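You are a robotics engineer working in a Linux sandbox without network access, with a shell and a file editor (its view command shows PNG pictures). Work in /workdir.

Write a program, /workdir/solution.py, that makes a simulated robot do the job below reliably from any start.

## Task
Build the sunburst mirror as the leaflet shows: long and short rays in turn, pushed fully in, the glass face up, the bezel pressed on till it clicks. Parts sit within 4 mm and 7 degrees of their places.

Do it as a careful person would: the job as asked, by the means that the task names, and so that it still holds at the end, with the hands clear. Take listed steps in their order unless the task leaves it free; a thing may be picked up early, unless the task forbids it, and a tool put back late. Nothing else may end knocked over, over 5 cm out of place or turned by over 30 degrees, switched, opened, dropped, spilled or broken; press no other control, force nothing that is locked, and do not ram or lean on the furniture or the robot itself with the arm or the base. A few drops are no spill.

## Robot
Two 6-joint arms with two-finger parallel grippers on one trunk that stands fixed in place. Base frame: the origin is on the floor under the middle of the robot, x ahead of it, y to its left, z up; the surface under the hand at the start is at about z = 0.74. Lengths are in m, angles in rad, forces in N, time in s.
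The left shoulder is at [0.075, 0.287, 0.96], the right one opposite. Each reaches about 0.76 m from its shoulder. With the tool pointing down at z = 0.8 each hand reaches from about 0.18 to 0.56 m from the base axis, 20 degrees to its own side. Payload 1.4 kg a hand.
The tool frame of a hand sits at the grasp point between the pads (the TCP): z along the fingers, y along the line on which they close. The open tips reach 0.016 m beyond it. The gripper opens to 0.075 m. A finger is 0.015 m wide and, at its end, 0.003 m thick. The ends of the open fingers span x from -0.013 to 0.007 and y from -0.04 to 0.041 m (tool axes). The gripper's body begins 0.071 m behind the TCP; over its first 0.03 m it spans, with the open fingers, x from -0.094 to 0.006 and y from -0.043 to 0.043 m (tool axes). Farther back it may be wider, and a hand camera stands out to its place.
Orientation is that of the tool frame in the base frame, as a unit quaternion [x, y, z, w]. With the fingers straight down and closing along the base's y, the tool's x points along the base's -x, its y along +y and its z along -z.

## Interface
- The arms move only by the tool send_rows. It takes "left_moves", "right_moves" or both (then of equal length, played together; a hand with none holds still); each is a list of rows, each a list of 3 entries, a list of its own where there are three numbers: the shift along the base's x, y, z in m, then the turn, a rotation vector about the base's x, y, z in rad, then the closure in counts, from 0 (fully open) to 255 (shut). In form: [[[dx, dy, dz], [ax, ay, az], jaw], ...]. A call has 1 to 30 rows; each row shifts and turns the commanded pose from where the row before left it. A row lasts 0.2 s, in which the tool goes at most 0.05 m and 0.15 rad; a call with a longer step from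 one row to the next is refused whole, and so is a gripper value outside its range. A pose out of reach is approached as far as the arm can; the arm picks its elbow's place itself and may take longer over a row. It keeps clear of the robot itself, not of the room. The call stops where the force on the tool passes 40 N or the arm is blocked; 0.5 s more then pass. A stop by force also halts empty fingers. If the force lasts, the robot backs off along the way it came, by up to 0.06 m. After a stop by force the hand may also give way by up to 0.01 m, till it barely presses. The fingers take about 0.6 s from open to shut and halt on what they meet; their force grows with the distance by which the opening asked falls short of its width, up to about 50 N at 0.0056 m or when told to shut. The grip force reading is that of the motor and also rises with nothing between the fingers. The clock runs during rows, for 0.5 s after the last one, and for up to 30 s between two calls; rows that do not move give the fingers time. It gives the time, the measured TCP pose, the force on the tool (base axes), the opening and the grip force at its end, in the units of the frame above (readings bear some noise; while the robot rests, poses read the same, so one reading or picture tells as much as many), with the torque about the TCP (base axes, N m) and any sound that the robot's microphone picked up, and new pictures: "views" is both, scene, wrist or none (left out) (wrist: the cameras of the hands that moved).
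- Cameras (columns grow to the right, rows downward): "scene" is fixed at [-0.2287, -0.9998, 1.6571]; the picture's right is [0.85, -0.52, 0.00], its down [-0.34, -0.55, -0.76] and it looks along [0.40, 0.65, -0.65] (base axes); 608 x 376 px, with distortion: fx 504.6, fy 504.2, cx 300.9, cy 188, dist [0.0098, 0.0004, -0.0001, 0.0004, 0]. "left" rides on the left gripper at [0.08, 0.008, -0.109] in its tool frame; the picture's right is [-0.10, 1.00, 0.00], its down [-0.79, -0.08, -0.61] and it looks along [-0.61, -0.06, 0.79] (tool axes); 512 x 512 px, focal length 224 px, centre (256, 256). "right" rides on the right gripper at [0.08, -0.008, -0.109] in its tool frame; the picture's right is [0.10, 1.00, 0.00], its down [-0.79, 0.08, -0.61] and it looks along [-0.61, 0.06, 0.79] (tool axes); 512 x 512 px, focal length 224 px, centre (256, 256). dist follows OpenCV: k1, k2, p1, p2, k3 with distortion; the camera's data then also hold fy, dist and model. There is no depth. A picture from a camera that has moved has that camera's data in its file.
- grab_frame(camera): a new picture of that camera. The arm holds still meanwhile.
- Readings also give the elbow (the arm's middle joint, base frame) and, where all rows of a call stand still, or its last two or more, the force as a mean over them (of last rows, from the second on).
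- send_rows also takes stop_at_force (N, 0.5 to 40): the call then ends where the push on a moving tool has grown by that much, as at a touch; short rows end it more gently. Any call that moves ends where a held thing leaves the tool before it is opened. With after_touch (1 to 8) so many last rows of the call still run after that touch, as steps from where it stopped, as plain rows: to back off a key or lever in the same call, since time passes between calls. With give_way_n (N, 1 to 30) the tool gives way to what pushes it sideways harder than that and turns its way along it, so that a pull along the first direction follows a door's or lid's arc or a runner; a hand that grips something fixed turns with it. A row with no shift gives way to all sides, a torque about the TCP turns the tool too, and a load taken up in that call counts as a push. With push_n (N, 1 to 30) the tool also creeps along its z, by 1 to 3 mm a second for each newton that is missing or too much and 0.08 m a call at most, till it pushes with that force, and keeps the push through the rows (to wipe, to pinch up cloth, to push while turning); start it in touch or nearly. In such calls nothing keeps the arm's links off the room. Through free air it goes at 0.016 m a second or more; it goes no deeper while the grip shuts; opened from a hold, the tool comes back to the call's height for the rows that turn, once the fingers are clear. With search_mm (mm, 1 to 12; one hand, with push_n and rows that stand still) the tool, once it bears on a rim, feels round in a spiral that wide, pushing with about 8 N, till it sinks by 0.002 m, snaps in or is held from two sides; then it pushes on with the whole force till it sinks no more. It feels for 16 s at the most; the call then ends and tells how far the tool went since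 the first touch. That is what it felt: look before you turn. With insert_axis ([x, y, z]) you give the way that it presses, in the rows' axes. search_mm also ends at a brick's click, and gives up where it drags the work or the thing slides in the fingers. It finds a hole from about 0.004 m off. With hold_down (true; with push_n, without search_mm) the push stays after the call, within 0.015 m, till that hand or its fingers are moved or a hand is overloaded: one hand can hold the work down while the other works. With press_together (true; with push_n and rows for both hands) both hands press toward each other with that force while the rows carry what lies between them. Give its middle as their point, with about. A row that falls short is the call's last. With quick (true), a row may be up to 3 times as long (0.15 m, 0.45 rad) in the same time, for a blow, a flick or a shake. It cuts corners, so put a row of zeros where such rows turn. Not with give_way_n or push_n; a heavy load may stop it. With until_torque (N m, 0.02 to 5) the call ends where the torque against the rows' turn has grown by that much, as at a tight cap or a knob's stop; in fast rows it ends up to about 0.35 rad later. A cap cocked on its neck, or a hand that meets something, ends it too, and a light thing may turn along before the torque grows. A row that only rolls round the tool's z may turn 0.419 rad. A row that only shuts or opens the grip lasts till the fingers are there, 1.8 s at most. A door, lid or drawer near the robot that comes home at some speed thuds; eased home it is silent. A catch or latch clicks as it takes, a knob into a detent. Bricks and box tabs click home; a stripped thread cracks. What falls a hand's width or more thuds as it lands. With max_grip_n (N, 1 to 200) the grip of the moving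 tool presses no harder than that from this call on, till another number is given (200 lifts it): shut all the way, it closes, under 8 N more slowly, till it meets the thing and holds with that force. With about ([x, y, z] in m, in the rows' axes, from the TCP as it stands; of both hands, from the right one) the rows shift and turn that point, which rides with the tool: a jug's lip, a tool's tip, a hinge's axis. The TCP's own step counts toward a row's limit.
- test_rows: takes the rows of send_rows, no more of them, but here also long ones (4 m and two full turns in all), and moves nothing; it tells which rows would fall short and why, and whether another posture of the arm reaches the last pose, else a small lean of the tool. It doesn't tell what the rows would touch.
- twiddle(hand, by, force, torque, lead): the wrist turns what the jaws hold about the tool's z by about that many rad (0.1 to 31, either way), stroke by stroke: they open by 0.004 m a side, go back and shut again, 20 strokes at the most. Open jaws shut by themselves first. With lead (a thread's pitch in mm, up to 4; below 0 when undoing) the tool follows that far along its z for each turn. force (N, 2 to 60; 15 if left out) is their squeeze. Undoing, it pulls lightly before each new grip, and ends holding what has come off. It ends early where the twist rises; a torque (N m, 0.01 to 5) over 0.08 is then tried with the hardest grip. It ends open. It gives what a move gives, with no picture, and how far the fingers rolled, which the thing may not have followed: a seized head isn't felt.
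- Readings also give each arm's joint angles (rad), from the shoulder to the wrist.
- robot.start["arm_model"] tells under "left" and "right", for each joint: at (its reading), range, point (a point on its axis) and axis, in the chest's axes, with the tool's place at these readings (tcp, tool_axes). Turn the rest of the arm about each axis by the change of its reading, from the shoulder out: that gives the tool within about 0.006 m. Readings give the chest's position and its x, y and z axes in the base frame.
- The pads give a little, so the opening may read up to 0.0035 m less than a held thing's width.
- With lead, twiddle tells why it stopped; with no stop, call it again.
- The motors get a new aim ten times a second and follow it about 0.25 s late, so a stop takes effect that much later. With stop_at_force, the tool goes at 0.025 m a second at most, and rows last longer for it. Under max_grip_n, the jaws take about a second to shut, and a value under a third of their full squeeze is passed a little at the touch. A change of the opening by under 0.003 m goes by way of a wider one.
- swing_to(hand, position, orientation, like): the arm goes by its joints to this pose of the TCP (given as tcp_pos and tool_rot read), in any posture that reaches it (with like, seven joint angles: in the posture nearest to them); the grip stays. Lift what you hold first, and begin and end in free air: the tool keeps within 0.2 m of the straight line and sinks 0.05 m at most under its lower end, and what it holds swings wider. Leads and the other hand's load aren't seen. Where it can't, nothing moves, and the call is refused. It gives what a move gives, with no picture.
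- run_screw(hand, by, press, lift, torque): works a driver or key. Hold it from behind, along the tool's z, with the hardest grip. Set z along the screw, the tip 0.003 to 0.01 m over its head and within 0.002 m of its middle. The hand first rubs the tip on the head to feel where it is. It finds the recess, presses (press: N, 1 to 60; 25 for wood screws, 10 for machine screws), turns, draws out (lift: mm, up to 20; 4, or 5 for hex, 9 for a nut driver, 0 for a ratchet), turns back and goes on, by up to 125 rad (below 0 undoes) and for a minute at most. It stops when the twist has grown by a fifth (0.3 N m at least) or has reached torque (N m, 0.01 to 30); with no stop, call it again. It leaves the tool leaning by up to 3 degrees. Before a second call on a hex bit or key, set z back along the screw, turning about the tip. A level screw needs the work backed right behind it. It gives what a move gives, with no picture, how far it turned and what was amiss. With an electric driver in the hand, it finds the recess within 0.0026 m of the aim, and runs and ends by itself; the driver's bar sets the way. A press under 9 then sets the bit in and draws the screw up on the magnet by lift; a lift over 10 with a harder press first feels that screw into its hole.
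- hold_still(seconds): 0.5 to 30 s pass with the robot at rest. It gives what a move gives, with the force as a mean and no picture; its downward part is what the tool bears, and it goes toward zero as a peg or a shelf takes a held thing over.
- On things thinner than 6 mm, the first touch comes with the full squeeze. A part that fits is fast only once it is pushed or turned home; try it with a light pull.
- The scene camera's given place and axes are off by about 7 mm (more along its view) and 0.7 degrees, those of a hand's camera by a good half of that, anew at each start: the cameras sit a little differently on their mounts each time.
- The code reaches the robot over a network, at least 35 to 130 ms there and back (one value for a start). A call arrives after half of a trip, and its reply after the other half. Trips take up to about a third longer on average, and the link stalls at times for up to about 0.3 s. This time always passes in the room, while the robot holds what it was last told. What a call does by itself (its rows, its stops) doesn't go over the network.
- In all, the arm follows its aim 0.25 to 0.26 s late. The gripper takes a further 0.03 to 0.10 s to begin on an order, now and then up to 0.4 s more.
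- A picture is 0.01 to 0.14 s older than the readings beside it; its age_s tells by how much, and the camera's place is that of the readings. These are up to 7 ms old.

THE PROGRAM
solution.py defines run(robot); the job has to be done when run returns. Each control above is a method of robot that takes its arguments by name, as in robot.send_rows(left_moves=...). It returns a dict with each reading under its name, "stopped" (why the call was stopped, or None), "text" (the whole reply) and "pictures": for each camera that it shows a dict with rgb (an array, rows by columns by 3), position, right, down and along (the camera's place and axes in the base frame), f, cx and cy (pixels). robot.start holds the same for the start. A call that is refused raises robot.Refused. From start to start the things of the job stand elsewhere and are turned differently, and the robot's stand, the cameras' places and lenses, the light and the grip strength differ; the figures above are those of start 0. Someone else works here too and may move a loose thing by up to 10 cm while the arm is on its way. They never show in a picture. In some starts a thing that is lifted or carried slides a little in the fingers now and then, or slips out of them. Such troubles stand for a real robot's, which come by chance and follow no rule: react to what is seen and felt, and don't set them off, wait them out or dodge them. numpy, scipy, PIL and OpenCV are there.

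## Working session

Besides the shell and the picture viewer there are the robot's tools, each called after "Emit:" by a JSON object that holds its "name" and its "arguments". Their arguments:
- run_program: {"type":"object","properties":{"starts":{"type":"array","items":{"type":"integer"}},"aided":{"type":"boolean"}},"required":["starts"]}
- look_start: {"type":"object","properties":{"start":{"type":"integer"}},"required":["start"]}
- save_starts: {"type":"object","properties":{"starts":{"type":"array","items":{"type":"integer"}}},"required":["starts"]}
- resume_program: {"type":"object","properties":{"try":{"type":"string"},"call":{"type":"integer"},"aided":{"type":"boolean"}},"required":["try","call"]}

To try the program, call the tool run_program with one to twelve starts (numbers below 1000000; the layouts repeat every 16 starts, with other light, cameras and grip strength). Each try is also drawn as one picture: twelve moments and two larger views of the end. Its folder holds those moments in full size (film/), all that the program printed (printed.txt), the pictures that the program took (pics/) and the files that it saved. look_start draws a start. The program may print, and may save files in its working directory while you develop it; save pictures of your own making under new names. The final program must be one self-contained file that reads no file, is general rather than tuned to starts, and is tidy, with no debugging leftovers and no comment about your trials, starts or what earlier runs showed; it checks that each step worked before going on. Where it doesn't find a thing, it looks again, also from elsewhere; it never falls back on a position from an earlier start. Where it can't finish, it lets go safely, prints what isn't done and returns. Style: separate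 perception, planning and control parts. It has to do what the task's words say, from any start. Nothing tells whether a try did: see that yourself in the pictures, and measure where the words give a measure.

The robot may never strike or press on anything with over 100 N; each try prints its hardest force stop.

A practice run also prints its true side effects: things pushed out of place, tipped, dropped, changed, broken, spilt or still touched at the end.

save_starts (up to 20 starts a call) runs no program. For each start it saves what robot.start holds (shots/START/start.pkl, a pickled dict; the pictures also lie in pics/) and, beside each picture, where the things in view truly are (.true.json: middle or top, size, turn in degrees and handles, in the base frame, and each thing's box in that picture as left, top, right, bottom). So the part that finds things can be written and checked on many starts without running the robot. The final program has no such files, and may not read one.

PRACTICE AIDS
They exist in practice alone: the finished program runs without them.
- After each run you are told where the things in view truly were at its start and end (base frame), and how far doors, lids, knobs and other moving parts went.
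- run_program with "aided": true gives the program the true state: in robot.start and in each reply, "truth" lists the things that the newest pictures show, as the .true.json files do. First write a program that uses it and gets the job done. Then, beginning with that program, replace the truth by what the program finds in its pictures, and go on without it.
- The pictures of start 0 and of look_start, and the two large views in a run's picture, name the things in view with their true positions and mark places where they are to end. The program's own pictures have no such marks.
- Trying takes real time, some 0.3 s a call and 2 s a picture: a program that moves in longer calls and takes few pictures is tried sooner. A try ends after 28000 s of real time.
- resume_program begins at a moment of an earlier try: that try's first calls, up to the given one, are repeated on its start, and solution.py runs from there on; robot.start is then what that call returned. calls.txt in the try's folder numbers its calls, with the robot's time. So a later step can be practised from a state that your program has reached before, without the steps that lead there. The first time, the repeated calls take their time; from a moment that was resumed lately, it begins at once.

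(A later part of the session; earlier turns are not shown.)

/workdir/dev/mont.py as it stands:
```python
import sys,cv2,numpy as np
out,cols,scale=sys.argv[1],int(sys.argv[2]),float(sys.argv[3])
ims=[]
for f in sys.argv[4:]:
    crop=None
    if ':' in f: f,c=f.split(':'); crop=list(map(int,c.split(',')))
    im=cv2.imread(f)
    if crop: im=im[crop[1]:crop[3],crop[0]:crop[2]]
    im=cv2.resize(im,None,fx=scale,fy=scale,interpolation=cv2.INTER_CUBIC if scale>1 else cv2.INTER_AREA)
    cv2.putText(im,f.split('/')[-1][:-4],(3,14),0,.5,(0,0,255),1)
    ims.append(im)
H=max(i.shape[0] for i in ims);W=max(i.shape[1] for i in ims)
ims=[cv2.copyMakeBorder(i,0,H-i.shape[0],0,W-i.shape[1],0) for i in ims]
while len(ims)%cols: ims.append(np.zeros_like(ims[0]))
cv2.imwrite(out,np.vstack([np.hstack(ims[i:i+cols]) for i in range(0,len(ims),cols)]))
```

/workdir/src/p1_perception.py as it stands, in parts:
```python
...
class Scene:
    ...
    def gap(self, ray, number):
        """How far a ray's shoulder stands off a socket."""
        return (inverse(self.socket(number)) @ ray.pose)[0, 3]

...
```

Emit:
{"name": "run_program", "arguments": {"starts": [170,171,172,173,174,175,176,177,178,179,180,185]}}

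```text
start 170: the program ran to its end; ended at 1645 s after 802 calls; force stops 0; side effects: none; picture: runs/049_start170/film.png
truly, at the start (base frame, m): mirror hub middle [0.426, 0.065, 0.752], turned 14.0 degrees; long gold ray middle [0.423, 0.208, 0.746], turned -96.0 degrees; long gold ray middle [0.341, 0.33, 0.746], turned -109.0 degrees; short teal ray middle [0.575, 0.043, 0.746], turned 84.0 degrees; long gold ray middle [0.548, 0.354, 0.746], turned -114.0 degrees; short teal ray middle [0.391, -0.059, 0.746], turned 138.0 degrees; long gold ray middle [0.566, 0.184, 0.746], turned -174.0 degrees; short teal ray middle [0.402, -0.165, 0.746], turned 9.0 degrees; long gold ray middle [0.476, 0.259, 0.746], turned 108.0 degrees; short teal ray middle [0.59, -0.24, 0.746], turned 85.0 degrees; long gold ray middle [0.568, 0.471, 0.746], turned 164.0 degrees; short teal ray middle [0.543, -0.12, 0.746], turned -46.0 degrees; round mirror middle [0.418, 0.444, 0.747], turned 118.0 degrees; gold bezel middle [0.346, -0.268, 0.752], turned 93.0 degrees; oak table top middle [0.45, -0.55, 0.796], turned -90.0 degrees; stopper pack middle [0.385, 0.61, 0.75], turned -95.0 degrees
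truly, at the end (base frame, m): mirror hub middle [0.412, 0.003, 0.752], turned 16.0 degrees; long gold ray middle [0.436, 0.092, 0.75], turned 74.0 degrees; short teal ray middle [0.468, 0.059, 0.75], turned 44.0 degrees; long gold ray middle [0.322, -0.022, 0.75], turned -165.0 degrees; short teal ray middle [0.488, -0.017, 0.75], turned -14.0 degrees; long gold ray middle [0.478, -0.062, 0.75], turned -44.0 degrees; short teal ray middle [0.39, 0.08, 0.75], turned 107.0 degrees; long gold ray middle [0.389, -0.088, 0.75], turned -103.0 degrees; short teal ray middle [0.356, -0.055, 0.75], turned -133.0 degrees; long gold ray middle [0.345, 0.067, 0.75], turned 137.0 degrees; short teal ray middle [0.432, -0.073, 0.75], turned -75.0 degrees; long gold ray middle [0.502, 0.027, 0.75], turned 14.0 degrees; short teal ray middle [0.335, 0.022, 0.75], turned 166.0 degrees; round mirror middle [0.412, 0.002, 0.769], turned 60.0 degrees; gold bezel middle [0.412, 0.003, 0.775], turned 130.0 degrees; oak table top middle [0.45, -0.55, 0.796], turned -90.0 degrees
truly, parts that move: brown mailer right inner wall turns from 90 (shut) to 0 (open) degrees: -0 at the start, -0 to -0 on the way, -0 at the end
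The sunburst mirror is built.

start 171: the program ran to its end; ended at 1366 s after 665 calls; force stops 0; side effects: none; picture: runs/049_start171/film.png
truly, at the start (base frame, m): mirror hub middle [0.39, -0.02, 0.752], turned -90.0 degrees; long gold ray middle [0.437, 0.288, 0.746], turned -176.0 degrees; short teal ray middle [0.505, -0.172, 0.746], turned 83.0 degrees; long gold ray middle [0.266, 0.07, 0.746], turned -48.0 degrees; short teal ray middle [0.408, -0.136, 0.746], turned -29.0 degrees; long gold ray middle [0.439, 0.405, 0.746], turned 67.0 degrees; short teal ray middle [0.407, -0.26, 0.746], turned -170.0 degrees; long gold ray middle [0.421, 0.074, 0.746], turned 6.0 degrees; short teal ray middle [0.354, -0.193, 0.746], turned -178.0 degrees; long gold ray middle [0.459, 0.16, 0.746], turned -23.0 degrees; short teal ray middle [0.242, -0.456, 0.746], turned 154.0 degrees; long gold ray middle [0.531, 0.31, 0.746], turned 78.0 degrees; short teal ray middle [0.26, -0.221, 0.746], turned -66.0 degrees; round mirror middle [0.322, 0.369, 0.747], turned 120.0 degrees; gold bezel middle [0.454, -0.407, 0.752], turned 146.0 degrees; leaflet middle [0.615, -0.077, 0.887], turned -89.0 degrees
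truly, at the end (base frame, m): mirror hub middle [0.352, 0.006, 0.752], turned -103.0 degrees; long gold ray middle [0.33, -0.085, 0.75], turned -103.0 degrees; short teal ray middle [0.298, -0.052, 0.75], turned -134.0 degrees; long gold ray middle [0.44, 0.032, 0.75], turned 16.0 degrees; short teal ray middle [0.406, 0.064, 0.75], turned 48.0 degrees; long gold ray middle [0.283, 0.07, 0.75], turned 137.0 degrees; short teal ray middle [0.328, 0.082, 0.75], turned 107.0 degrees; long gold ray middle [0.372, 0.098, 0.75], turned 78.0 degrees; short teal ray middle [0.43, -0.012, 0.75], turned -11.0 degrees; long gold ray middle [0.42, -0.059, 0.75], turned -44.0 degrees; short teal ray middle [0.374, -0.07, 0.75], turned -74.0 degrees; long gold ray middle [0.262, -0.021, 0.75], turned -163.0 degrees; short teal ray middle [0.274, 0.024, 0.75], turned 167.0 degrees; round mirror middle [0.352, 0.005, 0.769], turned 63.0 degrees; gold bezel middle [0.352, 0.006, 0.775], turned -156.0 degrees; stopper pack middle [0.285, 0.51, 0.75], turned -95.0 degrees
truly, parts that move: brown mailer right inner wall turns from 90 (shut) to 0 (open) degrees: -0 at the start, -0 to -0 on the way, -0 at the end
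The sunburst mirror is built.

start 172: the program ran to its end; ended at 1511 s after 717 calls; force stops 0; side effects: none; picture: runs/049_start172/film.png
truly, at the start (base frame, m): mirror hub middle [0.548, 0.107, 0.752], turned 152.0 degrees; long gold ray middle [0.435, 0.271, 0.746], turned 38.0 degrees; short teal ray middle [0.407, 0.071, 0.746], turned 64.0 degrees; long gold ray middle [0.561, 0.234, 0.746], turned 20.0 degrees; short teal ray middle [0.404, -0.299, 0.746], turned 88.0 degrees; long gold ray middle [0.436, 0.411, 0.746], turned -71.0 degrees; short teal ray middle [0.343, 0.091, 0.746], turned 86.0 degrees; long gold ray middle [0.492, 0.564, 0.746], turned 79.0 degrees; short teal ray middle [0.655, -0.201, 0.746], turned 85.0 degrees; long gold ray middle [0.571, 0.362, 0.746], turned 143.0 degrees; short teal ray middle [0.48, -0.099, 0.746], turned -82.0 degrees; long gold ray middle [0.393, 0.554, 0.746], turned 48.0 degrees; short teal ray middle [0.576, -0.029, 0.746], turned -171.0 degrees; round mirror middle [0.565, 0.528, 0.747], turned -150.0 degrees; gold bezel middle [0.506, -0.235, 0.752], turned 0.0 degrees; oak table top middle [0.45, -0.5, 0.796], turned -90.0 degrees
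truly, at the end (base frame, m): mirror hub middle [0.415, 0.004, 0.752], turned -166.0 degrees; long gold ray middle [0.44, 0.095, 0.75], turned 75.0 degrees; short teal ray middle [0.491, -0.017, 0.75], turned -14.0 degrees; long gold ray middle [0.35, 0.07, 0.75], turned 135.0 degrees; short teal ray middle [0.339, 0.025, 0.75], turned 165.0 degrees; long gold ray middle [0.324, -0.02, 0.75], turned -164.0 degrees; short teal ray middle [0.471, 0.06, 0.75], turned 45.0 degrees; long gold ray middle [0.505, 0.027, 0.75], turned 14.0 degrees; short teal ray middle [0.434, -0.073, 0.75], turned -76.0 degrees; long gold ray middle [0.389, -0.086, 0.75], turned -106.0 degrees; short teal ray middle [0.395, 0.081, 0.75], turned 105.0 degrees; long gold ray middle [0.48, -0.062, 0.75], turned -46.0 degrees; short teal ray middle [0.358, -0.051, 0.75], turned -135.0 degrees; round mirror middle [0.415, 0.004, 0.769], turned 151.0 degrees; gold bezel middle [0.415, 0.004, 0.775], turned -3.0 degrees; oak table top middle [0.45, -0.5, 0.796], turned -90.0 degrees
The sunburst mirror is built.

start 173: the program ran to its end; ended at 1580 s after 750 calls; force stops 0; side effects: none; picture: runs/049_start173/film.png
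truly, at the start (base frame, m): mirror hub middle [0.518, 0.034, 0.752], turned -177.0 degrees; long gold ray middle [0.577, 0.438, 0.746], turned 34.0 degrees; short teal ray middle [0.433, -0.154, 0.746], turned -90.0 degrees; long gold ray middle [0.477, 0.443, 0.746], turned 87.0 degrees; short teal ray middle [0.336, -0.145, 0.746], turned -97.0 degrees; long gold ray middle [0.576, 0.25, 0.746], turned 134.0 degrees; short teal ray middle [0.357, -0.278, 0.746], turned -174.0 degrees; long gold ray middle [0.347, 0.356, 0.746], turned -160.0 degrees; short teal ray middle [0.56, -0.171, 0.746], turned -118.0 degrees; long gold ray middle [0.503, 0.16, 0.746], turned 158.0 degrees; short teal ray middle [0.429, -0.424, 0.746], turned 158.0 degrees; long gold ray middle [0.352, 0.053, 0.746], turned -37.0 degrees; short teal ray middle [0.399, -0.034, 0.746], turned -133.0 degrees; round mirror middle [0.491, 0.326, 0.747], turned -90.0 degrees; gold bezel middle [0.6, -0.445, 0.752], turned -161.0 degrees; oak table top middle [0.45, -0.65, 0.796], turned -90.0 degrees
truly, at the end (base frame, m): mirror hub middle [0.407, 0.005, 0.752], turned -44.0 degrees; long gold ray middle [0.34, 0.07, 0.75], turned 135.0 degrees; short teal ray middle [0.462, 0.062, 0.75], turned 46.0 degrees; long gold ray middle [0.429, 0.096, 0.75], turned 77.0 degrees; short teal ray middle [0.485, -0.013, 0.75], turned -12.0 degrees; long gold ray middle [0.497, 0.031, 0.75], turned 16.0 degrees; short teal ray middle [0.385, 0.081, 0.75], turned 106.0 degrees; long gold ray middle [0.474, -0.06, 0.75], turned -44.0 degrees; short teal ray middle [0.352, -0.052, 0.75], turned -135.0 degrees; long gold ray middle [0.384, -0.086, 0.75], turned -104.0 degrees; short teal ray middle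 [0.429, -0.071, 0.75], turned -73.0 degrees; long gold ray middle [0.318, -0.021, 0.75], turned -164.0 degrees; short teal ray middle [0.33, 0.024, 0.75], turned 165.0 degrees; round mirror middle [0.407, 0.004, 0.769], turned -148.0 degrees; gold bezel middle [0.407, 0.005, 0.775], turned -21.0 degrees; stopper pack middle [0.385, 0.51, 0.75], turned -95.0 degrees
truly, parts that move: brown mailer right inner wall turns from 90 (shut) to 0 (open) degrees: -0 at the start, -0 to -0 on the way, -0 at the end
The sunburst mirror is built.

start 174: the program ran to its end; ended at 1456 s after 704 calls; force stops 0; side effects: none; picture: runs/049_start174/film.png
truly, at the start (base frame, m): mirror hub middle [0.479, -0.146, 0.752], turned 179.0 degrees; long gold ray middle [0.306, 0.248, 0.746], turned -119.0 degrees; short teal ray middle [0.309, -0.348, 0.746], turned -10.0 degrees; long gold ray middle [0.234, 0.325, 0.746], turned -107.0 degrees; short teal ray middle [0.46, -0.28, 0.746], turned 135.0 degrees; long gold ray middle [0.398, 0.479, 0.746], turned -15.0 degrees; short teal ray middle [0.343, -0.196, 0.746], turned 27.0 degrees; long gold ray middle [0.332, 0.029, 0.746], turned 157.0 degrees; short teal ray middle [0.577, -0.31, 0.746], turned 64.0 degrees; long gold ray middle [0.45, 0.025, 0.746], turned -43.0 degrees; short teal ray middle [0.448, -0.417, 0.746], turned 29.0 degrees; long gold ray middle [0.465, 0.129, 0.746], turned 145.0 degrees; short teal ray middle [0.245, -0.436, 0.746], turned -21.0 degrees; round mirror middle [0.371, 0.371, 0.747], turned 127.0 degrees; gold bezel middle [0.337, -0.07, 0.752], turned -99.0 degrees; stopper pack middle [0.285, 0.51, 0.75], turned -95.0 degrees
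truly, at the end (base frame, m): mirror hub middle [0.372, 0.003, 0.752], turned -165.0 degrees; long gold ray middle [0.462, 0.026, 0.75], turned 14.0 degrees; short teal ray middle [0.351, 0.079, 0.75], turned 106.0 degrees; long gold ray middle [0.282, -0.022, 0.75], turned -165.0 degrees; short teal ray middle [0.428, 0.059, 0.75], turned 45.0 degrees; long gold ray middle [0.306, 0.067, 0.75], turned 137.0 degrees; short teal ray middle [0.45, -0.017, 0.75], turned -14.0 degrees; long gold ray middle [0.348, -0.087, 0.75], turned -106.0 degrees; short teal ray middle [0.317, -0.054, 0.75], turned -133.0 degrees; long gold ray middle [0.437, -0.064, 0.75], turned -47.0 degrees; short teal ray middle [0.296, 0.023, 0.75], turned 165.0 degrees; long gold ray middle [0.396, 0.095, 0.75], turned 77.0 degrees; short teal ray middle [0.393, -0.073, 0.75], turned -75.0 degrees; round mirror middle [0.372, 0.002, 0.769], turned 68.0 degrees; gold bezel middle [0.372, 0.003, 0.775], turned -135.0 degrees; stopper pack middle [0.285, 0.51, 0.75], turned -95.0 degrees
truly, parts that move: brown mailer right inner wall turns from 90 (shut) to 0 (open) degrees: -0 at the start, -0 to -0 on the way, -0 at the end
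The sunburst mirror is built.

start 175: the program ran to its end; ended at 1792 s after 817 calls; force stops 0; side effects: none; picture: runs/049_start175/film.png
truly, at the start (base frame, m): mirror hub middle [0.503, 0.073, 0.752], turned -73.0 degrees; long gold ray middle [0.395, 0.387, 0.746], turned -123.0 degrees; short teal ray middle [0.366, -0.26, 0.746], turned -178.0 degrees; long gold ray middle [0.347, 0.276, 0.746], turned 31.0 degrees; short teal ray middle [0.419, -0.177, 0.746], turned 138.0 degrees; long gold ray middle [0.457, 0.528, 0.746], turned -166.0 degrees; short teal ray middle [0.557, -0.073, 0.746], turned 43.0 degrees; long gold ray middle [0.633, 0.229, 0.746], turned -96.0 degrees; short teal ray middle [0.335, -0.107, 0.746], turned 85.0 degrees; long gold ray middle [0.436, 0.19, 0.746], turned -2.0 degrees; short teal ray middle [0.338, 0.096, 0.746], turned 153.0 degrees; long gold ray middle [0.626, 0.108, 0.746], turned -113.0 degrees; short teal ray middle [0.482, -0.362, 0.746], turned 173.0 degrees; round mirror middle [0.543, 0.422, 0.747], turned 81.0 degrees; gold bezel middle [0.52, -0.211, 0.752], turned -84.0 degrees; leaflet middle [0.733, 0.099, 0.887], turned -90.0 degrees
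truly, at the end (base frame, m): mirror hub middle [0.418, 0.002, 0.752], turned -111.0 degrees; long gold ray middle [0.36, 0.075, 0.75], turned 129.0 degrees; short teal ray middle [0.345, 0.031, 0.75], turned 157.0 degrees; long gold ray middle [0.452, 0.089, 0.75], turned 69.0 degrees; short teal ray middle [0.354, -0.048, 0.75], turned -143.0 degrees; long gold ray middle [0.475, -0.071, 0.75], turned -52.0 degrees; short teal ray middle [0.406, 0.082, 0.75], turned 99.0 degrees; long gold ray middle [0.326, -0.012, 0.75], turned -171.0 degrees; short teal ray middle [0.481, 0.052, 0.75], turned 38.0 degrees; long gold ray middle [0.51, 0.016, 0.75], turned 9.0 degrees; short teal ray middle [0.491, -0.027, 0.75], turned -22.0 degrees; long gold ray middle [0.384, -0.084, 0.75], turned -111.0 degrees; short teal ray middle [0.429, -0.076, 0.75], turned -82.0 degrees; round mirror middle [0.418, 0.002, 0.769], turned -8.0 degrees; gold bezel middle [0.418, 0.002, 0.775], turned -36.0 degrees; oak table top middle [0.45, -0.55, 0.796], turned -90.0 degrees
truly, parts that move: brown mailer right inner wall turns from 90 (shut) to 0 (open) degrees: -0 at the start, -0 to -0 on the way, -0 at the end
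The sunburst mirror is built.

start 176: the program ran to its end; ended at 1397 s after 658 calls; force stops 0; side effects: none; picture: runs/049_start176/film.png
truly, at the start (base frame, m): mirror hub middle [0.374, 0.16, 0.752], turned -14.0 degrees; long gold ray middle [0.571, 0.092, 0.746], turned -98.0 degrees; short teal ray middle [0.444, 0.03, 0.746], turned 65.0 degrees; long gold ray middle [0.544, -0.121, 0.746], turned -114.0 degrees; short teal ray middle [0.46, -0.28, 0.746], turned -21.0 degrees; long gold ray middle [0.358, -0.133, 0.746], turned -138.0 degrees; short teal ray middle [0.471, -0.086, 0.746], turned 113.0 degrees; long gold ray middle [0.347, 0.318, 0.746], turned -159.0 degrees; short teal ray middle [0.334, -0.025, 0.746], turned 10.0 degrees; long gold ray middle [0.515, 0.107, 0.746], turned 71.0 degrees; short teal ray middle [0.299, -0.299, 0.746], turned 12.0 degrees; long gold ray middle [0.517, 0.325, 0.746], turned 172.0 degrees; short teal ray middle [0.461, -0.394, 0.746], turned -38.0 degrees; round mirror middle [0.427, 0.41, 0.747], turned -8.0 degrees; gold bezel middle [0.331, -0.506, 0.752], turned -23.0 degrees; stopper pack middle [0.335, 0.51, 0.75], turned -95.0 degrees
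truly, at the end (base frame, m): mirror hub middle [0.381, 0.002, 0.752], turned 135.0 degrees; long gold ray middle [0.315, 0.068, 0.75], turned 135.0 degrees; short teal ray middle [0.458, -0.017, 0.75], turned -14.0 degrees; long gold ray middle [0.472, 0.027, 0.75], turned 15.0 degrees; short teal ray middle [0.359, 0.079, 0.75], turned 106.0 degrees; long gold ray middle [0.405, 0.094, 0.75], turned 75.0 degrees; short teal ray middle [0.325, -0.054, 0.75], turned -134.0 degrees; long gold ray middle [0.358, -0.088, 0.75], turned -104.0 degrees; short teal ray middle [0.304, 0.023, 0.75], turned 165.0 degrees; long gold ray middle [0.291, -0.022, 0.75], turned -164.0 degrees; short teal ray middle [0.437, 0.059, 0.75], turned 45.0 degrees; long gold ray middle [0.447, -0.063, 0.75], turned -44.0 degrees; short teal ray middle [0.401, -0.074, 0.75], turned -76.0 degrees; round mirror middle [0.381, 0.002, 0.769], turned -62.0 degrees; gold bezel middle [0.381, 0.002, 0.775], turned 10.0 degrees; stopper pack middle [0.335, 0.51, 0.75], turned -95.0 degrees
truly, parts that move: brown mailer right inner wall turns from 90 (shut) to 0 (open) degrees: -0 at the start, -0 to -0 on the way, -0 at the end
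The sunburst mirror is built.

start 177: the program ran to its end; ended at 1455 s after 698 calls; force stops 0; side effects: none; picture: runs/049_start177/film.png
truly, at the start (base frame, m): mirror hub middle [0.365, 0.022, 0.752], turned 61.0 degrees; long gold ray middle [0.363, 0.47, 0.746], turned 130.0 degrees; short teal ray middle [0.436, -0.127, 0.746], turned 54.0 degrees; long gold ray middle [0.32, 0.217, 0.746], turned -87.0 degrees; short teal ray middle [0.379, -0.203, 0.746], turned -154.0 degrees; long gold ray middle [0.266, 0.256, 0.746], turned 87.0 degrees; short teal ray middle [0.326, -0.11, 0.746], turned 5.0 degrees; long gold ray middle [0.427, 0.575, 0.746], turned -153.0 degrees; short teal ray middle [0.286, -0.306, 0.746], turned 125.0 degrees; long gold ray middle [0.242, 0.101, 0.746], turned 97.0 degrees; short teal ray middle [0.25, -0.209, 0.746], turned -59.0 degrees; long gold ray middle [0.258, 0.453, 0.746], turned 68.0 degrees; short teal ray middle [0.506, 0.059, 0.746], turned -28.0 degrees; round mirror middle [0.465, 0.226, 0.747], turned -114.0 degrees; gold bezel middle [0.569, -0.325, 0.752], turned 33.0 degrees; leaflet middle [0.632, 0.099, 0.887], turned -91.0 degrees
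truly, at the end (base frame, m): mirror hub middle [0.365, 0.006, 0.752], turned -105.0 degrees; long gold ray middle [0.39, 0.096, 0.75], turned 74.0 degrees; short teal ray middle [0.345, 0.082, 0.75], turned 106.0 degrees; long gold ray middle [0.34, -0.084, 0.75], turned -106.0 degrees; short teal ray middle [0.289, 0.026, 0.75], turned 166.0 degrees; long gold ray middle [0.275, -0.017, 0.75], turned -166.0 degrees; short teal ray middle [0.31, -0.05, 0.75], turned -135.0 degrees; long gold ray middle [0.431, -0.06, 0.75], turned -44.0 degrees; short teal ray middle [0.386, -0.071, 0.75], turned -75.0 degrees; long gold ray middle [0.299, 0.071, 0.75], turned 136.0 degrees; short teal ray middle [0.421, 0.061, 0.75], turned 45.0 degrees; long gold ray middle [0.455, 0.029, 0.75], turned 14.0 degrees; short teal ray middle [0.443, -0.015, 0.75], turned -15.0 degrees; round mirror middle [0.365, 0.005, 0.769], turned -55.0 degrees; gold bezel middle [0.365, 0.006, 0.775], turned 12.0 degrees; oak table top middle [0.35, -0.55, 0.796], turned -90.0 degrees
truly, parts that move: brown mailer right inner wall turns from 90 (shut) to 0 (open) degrees: -0 at the start, -0 to -0 on the way, -0 at the end
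The sunburst mirror is built.

start 178: the program ran to its end; ended at 1472 s after 693 calls; force stops 0; side effects: none; picture: runs/049_start178/film.png
truly, at the start (base frame, m): mirror hub middle [0.44, 0.08, 0.752], turned -90.0 degrees; long gold ray middle [0.37, 0.499, 0.746], turned -107.0 degrees; short teal ray middle [0.309, -0.199, 0.746], turned -107.0 degrees; long gold ray middle [0.291, 0.082, 0.746], turned -93.0 degrees; short teal ray middle [0.486, -0.064, 0.746], turned -39.0 degrees; long gold ray middle [0.423, 0.196, 0.746], turned 175.0 degrees; short teal ray middle [0.337, -0.108, 0.746], turned -80.0 degrees; long gold ray middle [0.489, 0.422, 0.746], turned -114.0 degrees; short teal ray middle [0.551, -0.171, 0.746], turned 146.0 degrees; long gold ray middle [0.5, 0.311, 0.746], turned 5.0 degrees; short teal ray middle [0.534, 0.116, 0.746], turned -92.0 degrees; long gold ray middle [0.557, -0.076, 0.746], turned -76.0 degrees; short teal ray middle [0.442, -0.206, 0.746], turned -129.0 degrees; round mirror middle [0.354, 0.303, 0.747], turned 21.0 degrees; gold bezel middle [0.606, -0.332, 0.752], turned -33.0 degrees; oak table top middle [0.4, -0.55, 0.796], turned -90.0 degrees
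truly, at the end (base frame, m): mirror hub middle [0.37, 0.002, 0.752], turned -135.0 degrees; long gold ray middle [0.393, -0.087, 0.75], turned -76.0 degrees; short teal ray middle [0.426, -0.054, 0.75], turned -46.0 degrees; long gold ray middle [0.346, 0.093, 0.75], turned 105.0 degrees; short teal ray middle [0.293, -0.018, 0.75], turned -166.0 degrees; long gold ray middle [0.435, 0.068, 0.75], turned 46.0 degrees; short teal ray middle [0.447, 0.023, 0.75], turned 15.0 degrees; long gold ray middle [0.304, -0.064, 0.75], turned -134.0 degrees; short teal ray middle [0.314, 0.058, 0.75], turned 134.0 degrees; long gold ray middle [0.28, 0.027, 0.75], turned 165.0 degrees; short teal ray middle [0.39, 0.079, 0.75], turned 76.0 degrees; long gold ray middle [0.459, -0.023, 0.75], turned -17.0 degrees; short teal ray middle [0.349, -0.074, 0.75], turned -105.0 degrees; round mirror middle [0.37, 0.002, 0.769], turned -35.0 degrees; gold bezel middle [0.37, 0.002, 0.775], turned -57.0 degrees; oak table top middle [0.4, -0.55, 0.796], turned -90.0 degrees
The sunburst mirror is built.

start 179: the program ran to its end; ended at 1534 s after 742 calls; force stops 0; side effects: none; picture: runs/049_start179/film.png
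truly, at the start (base frame, m): mirror hub middle [0.312, -0.063, 0.752], turned -25.0 degrees; long gold ray middle [0.266, 0.198, 0.746], turned -25.0 degrees; short teal ray middle [0.248, -0.241, 0.746], turned 68.0 degrees; long gold ray middle [0.404, 0.114, 0.746], turned -5.0 degrees; short teal ray middle [0.373, -0.344, 0.746], turned -7.0 degrees; long gold ray middle [0.42, 0.27, 0.746], turned 85.0 degrees; short teal ray middle [0.49, -0.111, 0.746], turned -26.0 degrees; long gold ray middle [0.491, 0.178, 0.746], turned -8.0 degrees; short teal ray middle [0.587, -0.268, 0.746], turned 56.0 degrees; long gold ray middle [0.371, 0.461, 0.746], turned 107.0 degrees; short teal ray middle [0.474, -0.367, 0.746], turned -38.0 degrees; long gold ray middle [0.285, 0.107, 0.746], turned -156.0 degrees; short teal ray middle [0.37, 0.166, 0.746], turned -176.0 degrees; round mirror middle [0.449, 0.041, 0.747], turned -71.0 degrees; gold bezel middle [0.429, -0.242, 0.752], turned -83.0 degrees; leaflet middle [0.623, 0.039, 0.887], turned -91.0 degrees
truly, at the end (base frame, m): mirror hub middle [0.367, 0.005, 0.752], turned 15.0 degrees; long gold ray middle [0.277, -0.019, 0.75], turned -165.0 degrees; short teal ray middle [0.311, -0.051, 0.75], turned -135.0 degrees; long gold ray middle [0.432, -0.061, 0.75], turned -46.0 degrees; short teal ray middle [0.29, 0.025, 0.75], turned 165.0 degrees; long gold ray middle [0.3, 0.07, 0.75], turned 137.0 degrees; short teal ray middle [0.346, 0.081, 0.75], turned 107.0 degrees; long gold ray middle [0.39, 0.095, 0.75], turned 77.0 degrees; short teal ray middle [0.387, -0.071, 0.75], turned -75.0 degrees; long gold ray middle [0.458, 0.029, 0.75], turned 15.0 degrees; short teal ray middle [0.422, 0.061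, 0.75], turned 46.0 degrees; long gold ray middle [0.344, -0.085, 0.75], turned -103.0 degrees; short teal ray middle [0.445, -0.016, 0.75], turned -14.0 degrees; round mirror middle [0.367, 0.005, 0.769], turned -103.0 degrees; gold bezel middle [0.367, 0.005, 0.775], turned -48.0 degrees; stopper pack middle [0.285, 0.56, 0.75], turned -95.0 degrees
truly, parts that move: brown mailer right inner wall turns from 90 (shut) to 0 (open) degrees: -0 at the start, -0 to -0 on the way, -0 at the end
The sunburst mirror is built.

start 180: the program ran to its end; ended at 1338 s after 654 calls; force stops 0; side effects: none; picture: runs/049_start180/film.png
truly, at the start (base frame, m): mirror hub middle [0.475, 0.134, 0.752], turned -1.0 degrees; long gold ray middle [0.378, 0.235, 0.746], turned 93.0 degrees; short teal ray middle [0.459, -0.001, 0.746], turned -27.0 degrees; long gold ray middle [0.469, 0.469, 0.746], turned -37.0 degrees; short teal ray middle [0.585, -0.223, 0.746], turned 90.0 degrees; long gold ray middle [0.317, 0.301, 0.746], turned -84.0 degrees; short teal ray middle [0.532, -0.154, 0.746], turned 129.0 degrees; long gold ray middle [0.337, 0.051, 0.746], turned -26.0 degrees; short teal ray middle [0.562, -0.01, 0.746], turned 69.0 degrees; long gold ray middle [0.518, 0.316, 0.746], turned 100.0 degrees; short teal ray middle [0.309, -0.045, 0.746], turned -79.0 degrees; long gold ray middle [0.572, 0.293, 0.746], turned 105.0 degrees; short teal ray middle [0.322, -0.39, 0.746], turned -20.0 degrees; round mirror middle [0.348, 0.459, 0.747], turned 129.0 degrees; gold bezel middle [0.393, -0.266, 0.752], turned 102.0 degrees; stopper pack middle [0.335, 0.56, 0.75], turned -95.0 degrees
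truly, at the end (base frame, m): mirror hub middle [0.377, 0.004, 0.752], turned -165.0 degrees; long gold ray middle [0.353, -0.085, 0.75], turned -105.0 degrees; short teal ray middle [0.433, 0.061, 0.75], turned 44.0 degrees; long gold ray middle [0.287, -0.021, 0.75], turned -163.0 degrees; short teal ray middle [0.398, -0.072, 0.75], turned -74.0 degrees; long gold ray middle [0.466, 0.029, 0.75], turned 16.0 degrees; short teal ray middle [0.357, 0.08, 0.75], turned 104.0 degrees; long gold ray middle [0.443, -0.061, 0.75], turned -44.0 degrees; short teal ray middle [0.321, -0.052, 0.75], turned -134.0 degrees; long gold ray middle [0.402, 0.095, 0.75], turned 74.0 degrees; short teal ray middle [0.3, 0.024, 0.75], turned 167.0 degrees; long gold ray middle [0.311, 0.07, 0.75], turned 136.0 degrees; short teal ray middle [0.453, -0.016, 0.75], turned -15.0 degrees; round mirror middle [0.377, 0.004, 0.769], turned 126.0 degrees; gold bezel middle [0.377, 0.004, 0.775], turned 134.0 degrees; stopper pack middle [0.335, 0.56, 0.75], turned -95.0 degrees
The sunburst mirror is built.

start 185: the program ran to its end; ended at 1481 s after 720 calls; force stops 0; side effects: none; picture: runs/049_start185/film.png
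truly, at the start (base frame, m): mirror hub middle [0.397, -0.019, 0.752], turned 14.0 degrees; long gold ray middle [0.276, 0.002, 0.746], turned 98.0 degrees; short teal ray middle [0.376, -0.425, 0.746], turned -76.0 degrees; long gold ray middle [0.193, -0.026, 0.746], turned -76.0 degrees; short teal ray middle [0.24, -0.15, 0.746], turned 143.0 degrees; long gold ray middle [0.199, 0.335, 0.746], turned 27.0 degrees; short teal ray middle [0.28, -0.28, 0.746], turned -79.0 degrees; long gold ray middle [0.432, 0.451, 0.746], turned 33.0 degrees; short teal ray middle [0.397, -0.191, 0.746], turned -27.0 degrees; long gold ray middle [0.26, 0.145, 0.746], turned -5.0 degrees; short teal ray middle [0.546, -0.328, 0.746], turned 144.0 degrees; long gold ray middle [0.422, 0.204, 0.746], turned 124.0 degrees; short teal ray middle [0.333, -0.244, 0.746], turned -82.0 degrees; round mirror middle [0.333, 0.261, 0.747], turned -172.0 degrees; gold bezel middle [0.281, -0.436, 0.752], turned -118.0 degrees; leaflet middle [0.559, -0.005, 0.887], turned -92.0 degrees
truly, at the end (base frame, m): mirror hub middle [0.321, -0.003, 0.752], turned -165.0 degrees; long gold ray middle [0.413, 0.02, 0.75], turned 13.0 degrees; short teal ray middle [0.266, -0.059, 0.75], turned -134.0 degrees; long gold ray middle [0.231, -0.028, 0.75], turned -164.0 degrees; short teal ray middle [0.398, -0.024, 0.75], turned -17.0 degrees; long gold ray middle [0.345, 0.088, 0.75], turned 76.0 degrees; short teal ray middle [0.301, 0.074, 0.75], turned 103.0 degrees; long gold ray middle [0.255, 0.062, 0.75], turned 137.0 degrees; short teal ray middle [0.245, 0.017, 0.75], turned 166.0 degrees; long gold ray middle [0.298, -0.094, 0.75], turned -104.0 degrees; short teal ray middle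 [0.342, -0.079, 0.75], turned -75.0 degrees; long gold ray middle [0.387, -0.068, 0.75], turned -44.0 degrees; short teal ray middle [0.377, 0.053, 0.75], turned 46.0 degrees; round mirror middle [0.321, -0.004, 0.769], turned 159.0 degrees; gold bezel middle [0.321, -0.003, 0.775], turned -134.0 degrees; stopper pack middle [0.235, 0.51, 0.75], turned -95.0 degrees
truly, parts that move: brown mailer right inner wall turns from 90 (shut) to 0 (open) degrees: -0 at the start, -0 to -0 on the way, -0 at the end
The sunburst mirror is built.
```

```bash
cd /workdir; ls runs/049_start175; cat runs/049_start175/printed.txt | head; cp -r src dev/src_049; grep -il "thud" runs/049_*/calls.txt; head -5 runs/049_start175/calls.txt | cut -c1-200; ls dev
```

```text
calls.txt
film
film.png
pics
printed.txt
solution.py
The sunburst mirror is built.
1 2.6 s send_rows
2 5.7 s send_rows
3 8.5 s send_rows
4 9.4 s send_rows
5 11.6 s send_rows
a1.py
a2.py
a3.py
a4.py
a5.py
a6.py
a7.py
aw.py
bs.py
ca0.py
ca1.py
ca2.py
ca3.py
cal0.py
cal1.py
cal2.py
cl.py
clutter.pkl
clutter0.pkl
d0.txt
d1.txt
de0.py
de0_old.py
dets.pkl
dragtest.py
dry
dry.py
dz.py
dz2.py
e1.py
e2.py
e3.py
e4.py
e5.py
ed.py
explib.py
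f
fa.py
fi0.py
fi1.py
fin.py
fs0.py
ga.py
gr0.py
gr1.py
gr2.py
hb.py
hb_a1.pkl
hb_a2.pkl
hb_b1.pkl
hb_b2.pkl
hc.py
hd.py
inject.py
kin.py
kv.py
l
layouts.png
layouts.py
lib.py
lib_old.py
m.jpg
m.png
m2.jpg
mc.py
mc0.txt
mc1.txt
mi0.py
mk.py
mont.py
nf.py
pl0.py
pl1.py
q1.py
q2.py
q3.py
q4.py
q5.py
q6.py
q7.py
q8.py
rl.py
rs.py
scenes.jpg
sh0.py
sh1.py
shape_obs.pkl
shots.pkl
shove.py
sl
src_035
src_036
src_039
src_047
src_048
src_049
st.py
st0.py
st1.py
t1.py
t2.py
t3.py
t4.py
t5.py
t6.py
t7.py
t_common.py
t_fine.py
t_ins.py
t_lag.py
t_mb.py
t_play.py
t_survey.py
tp.py
tp2.py
truecams.pkl
v
vis0.py
wr.py
wr2.py
wr3.py
wrap.py
x_ins.py
z0.py
z1.py
z2.py
z3.py
```

View /workdir/runs/049_start175/film.png

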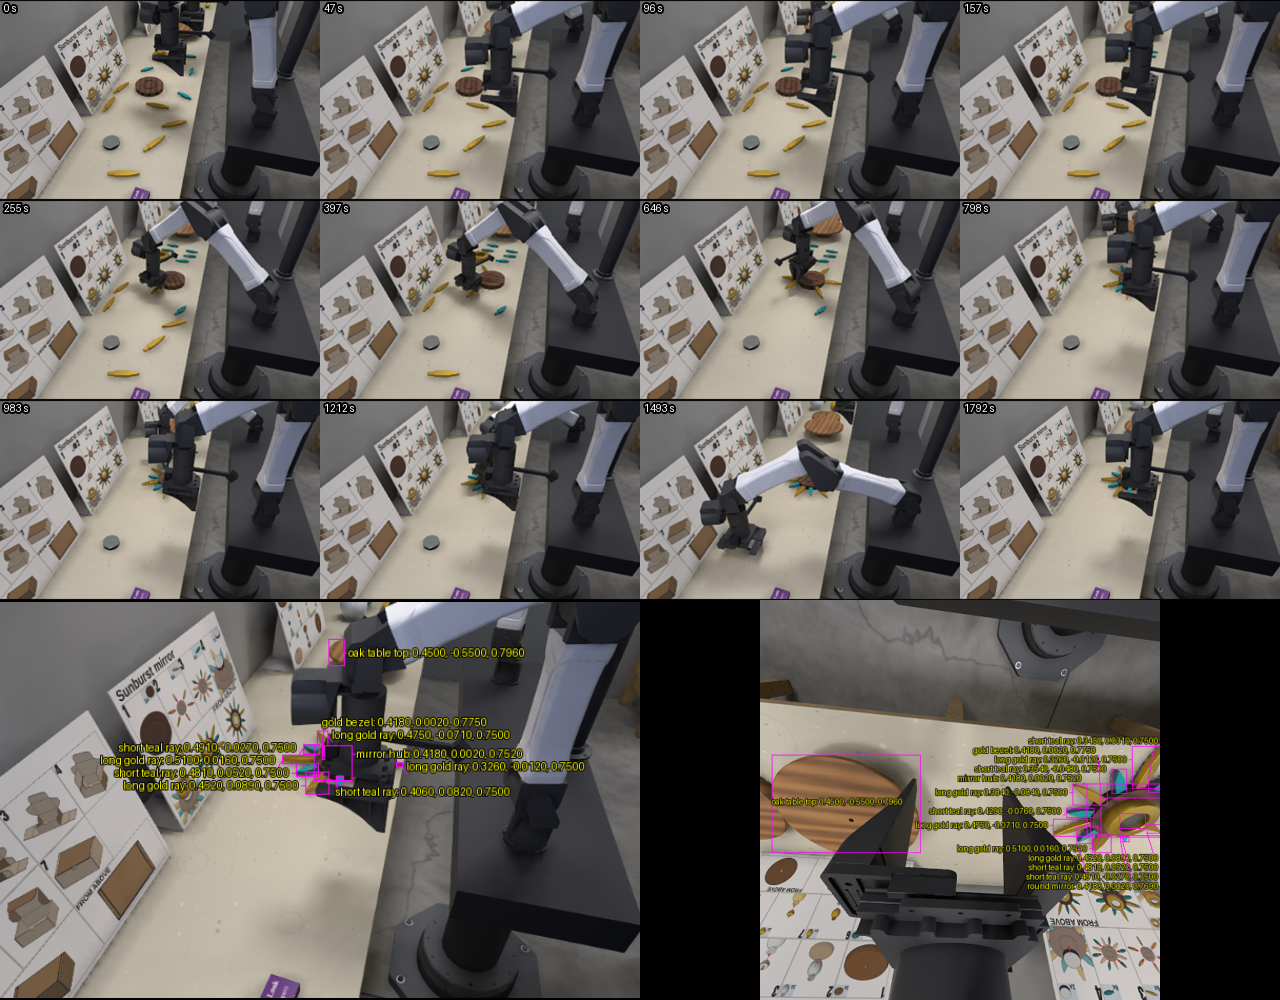

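```bash
cd /workdir; cat > dev/m049.py <<'EOF'
import numpy as np
D={
170:"412 3 16|436 92 74|468 59 44|322 -22 -165|488 -17 -14|478 -62 -44|390 80 107|389 -88 -103|356 -55 -133|345 67 137|432 -73 -75|502 27 14|335 22 166",
171:"352 6 -103|330 -85 -103|298 -52 -134|440 32 16|406 64 48|283 70 137|328 82 107|372 98 78|430 -12 -11|420 -59 -44|374 -70 -74|262 -21 -163|274 24 167",
172:"415 4 -166|440 95 75|491 -17 -14|350 70 135|339 25 165|324 -20 -164|471 60 45|505 27 14|434 -73 -76|389 -86 -106|395 81 105|480 -62 -46|358 -51 -135",
173:"407 5 -44|340 70 135|462 62 46|429 96 77|485 -13 -12|497 31 16|385 81 106|474 -60 -44|352 -52 -135|384 -86 -104|429 -71 -73|318 -21 -164|330 24 165",
174:"372 3 -165|462 26 14|351 79 106|282 -22 -165|428 59 45|306 67 137|450 -17 -14|348 -87 -106|317 -54 -133|437 -64 -47|296 23 165|396 95 77|393 -73 -75",
175:"418 2 -111|360 75 129|345 31 157|452 89 69|354 -48 -143|475 -71 -52|406 82 99|326 -12 -171|481 52 38|510 16 9|491 -27 -22|384 -84 -111|429 -76 -82",
176:"381 2 135|315 68 135|458 -17 -14|472 27 15|359 79 106|405 94 75|325 -54 -134|358 -88 -104|304 23 165|291 -22 -164|437 59 45|447 -63 -44|401 -74 -76",
177:"365 6 -105|390 96 74|345 82 106|340 -84 -106|289 26 166|275 -17 -166|310 -50 -135|431 -60 -44|386 -71 -75|299 71 136|421 61 45|455 29 14|443 -15 -15",
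178:"370 2 -135|393 -87 -76|426 -54 -46|346 93 105|293 -18 -166|435 68 46|447 23 15|304 -64 -134|314 58 134|280 27 165|390 79 76|459 -23 -17|349 -74 -105",
179:"367 5 15|277 -19 -165|311 -51 -135|432 -61 -46|290 25 165|300 70 137|346 81 107|390 95 77|387 -71 -75|458 29 15|422 61 46|344 -85 -103|445 -16 -14",
180:"377 4 -165|353 -85 -105|433 61 44|287 -21 -163|398 -72 -74|466 29 16|357 80 104|443 -61 -44|321 -52 -134|402 95 74|300 24 167|311 70 136|453 -16 -15",
185:"321 -3 -165|413 20 13|266 -59 -134|231 -28 -164|398 -24 -17|345 88 76|301 74 103|255 62 137|245 17 166|298 -94 -104|342 -79 -75|387 -68 -44|377 53 46"}
for s,t in D.items():
    a=np.array([[float(v) for v in p.split()] for p in t.split('|')]); h=a[0]; r=a[1:]
    R=np.tile([92.65,78.5],6); az=np.degrees(np.arctan2(r[:,1]-h[1],r[:,0]-h[0])); k=np.round((az-h[2])/30)
    ang=np.radians(h[2]+30*k); place=h[:2]+R[:,None]*np.c_[np.cos(ang),np.sin(ang)]
    off=np.linalg.norm(r[:,:2]-place,axis=1); gap=np.linalg.norm(r[:,:2]-h[:2],axis=1)-R
    yaw=(r[:,2]-np.degrees(ang)+180)%360-180
    print(s,'off max %.1f gap max %.1f yaw max %.0f'%(off.max(),gap.max(),abs(yaw).max()),'sockets',len(set(k%12)),'parity',set(k[::2]%2),set(k[1::2]%2))
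EOF
python3 dev/m049.py; ls runs/049_start170/pics | tail -5
```

```text
170 off max 2.1 gap max 2.1 yaw max 2 sockets 12 parity {np.float64(0.0)} {np.float64(1.0)}
171 off max 1.9 gap max 1.5 yaw max 2 sockets 12 parity {np.float64(0.0)} {np.float64(1.0)}
172 off max 2.0 gap max 1.7 yaw max 2 sockets 12 parity {np.float64(0.0)} {np.float64(1.0)}
173 off max 2.1 gap max 1.5 yaw max 2 sockets 12 parity {np.float64(0.0)} {np.float64(1.0)}
174 off max 2.5 gap max 2.4 yaw max 2 sockets 12 parity {np.float64(0.0)} {np.float64(1.0)}
175 off max 3.1 gap max 2.7 yaw max 2 sockets 12 parity {np.float64(0.0)} {np.float64(1.0)}
176 off max 2.5 gap max 2.4 yaw max 1 sockets 12 parity {np.float64(0.0)} {np.float64(1.0)}
177 off max 2.3 gap max 2.3 yaw max 1 sockets 12 parity {np.float64(0.0)} {np.float64(1.0)}
178 off max 1.5 gap max 1.5 yaw max 2 sockets 12 parity {np.float64(0.0)} {np.float64(1.0)}
179 off max 2.3 gap max 2.3 yaw max 2 sockets 12 parity {np.float64(0.0)} {np.float64(1.0)}
180 off max 1.8 gap max 1.7 yaw max 2 sockets 12 parity {np.float64(0.0)} {np.float64(1.0)}
185 off max 2.7 gap max 2.2 yaw max 2 sockets 12 parity {np.float64(0.0)} {np.float64(1.0)}
861_left.png
864_right.json
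864_right.png
867_right.json
867_right.png
```

```bash
cd /workdir; F=""; for s in 170 171 172 173 174 175 176 177 178 179 180 185; do F="$F runs/049_start$s/pics/$(ls runs/049_start$s/pics | grep png | grep -v scene | sort -n | tail -1)"; done; python3 dev/mont.py dev/end049.jpg 4 0.8 $F; for s in 170 171 172 173 174 175 176 177 178 179 180 185; do cmp solution.py runs/049_start$s/solution.py; done; cut -d' ' -f4- runs/049_start175/calls.txt | sort | uniq -c
```

```text
    817 send_rows
```

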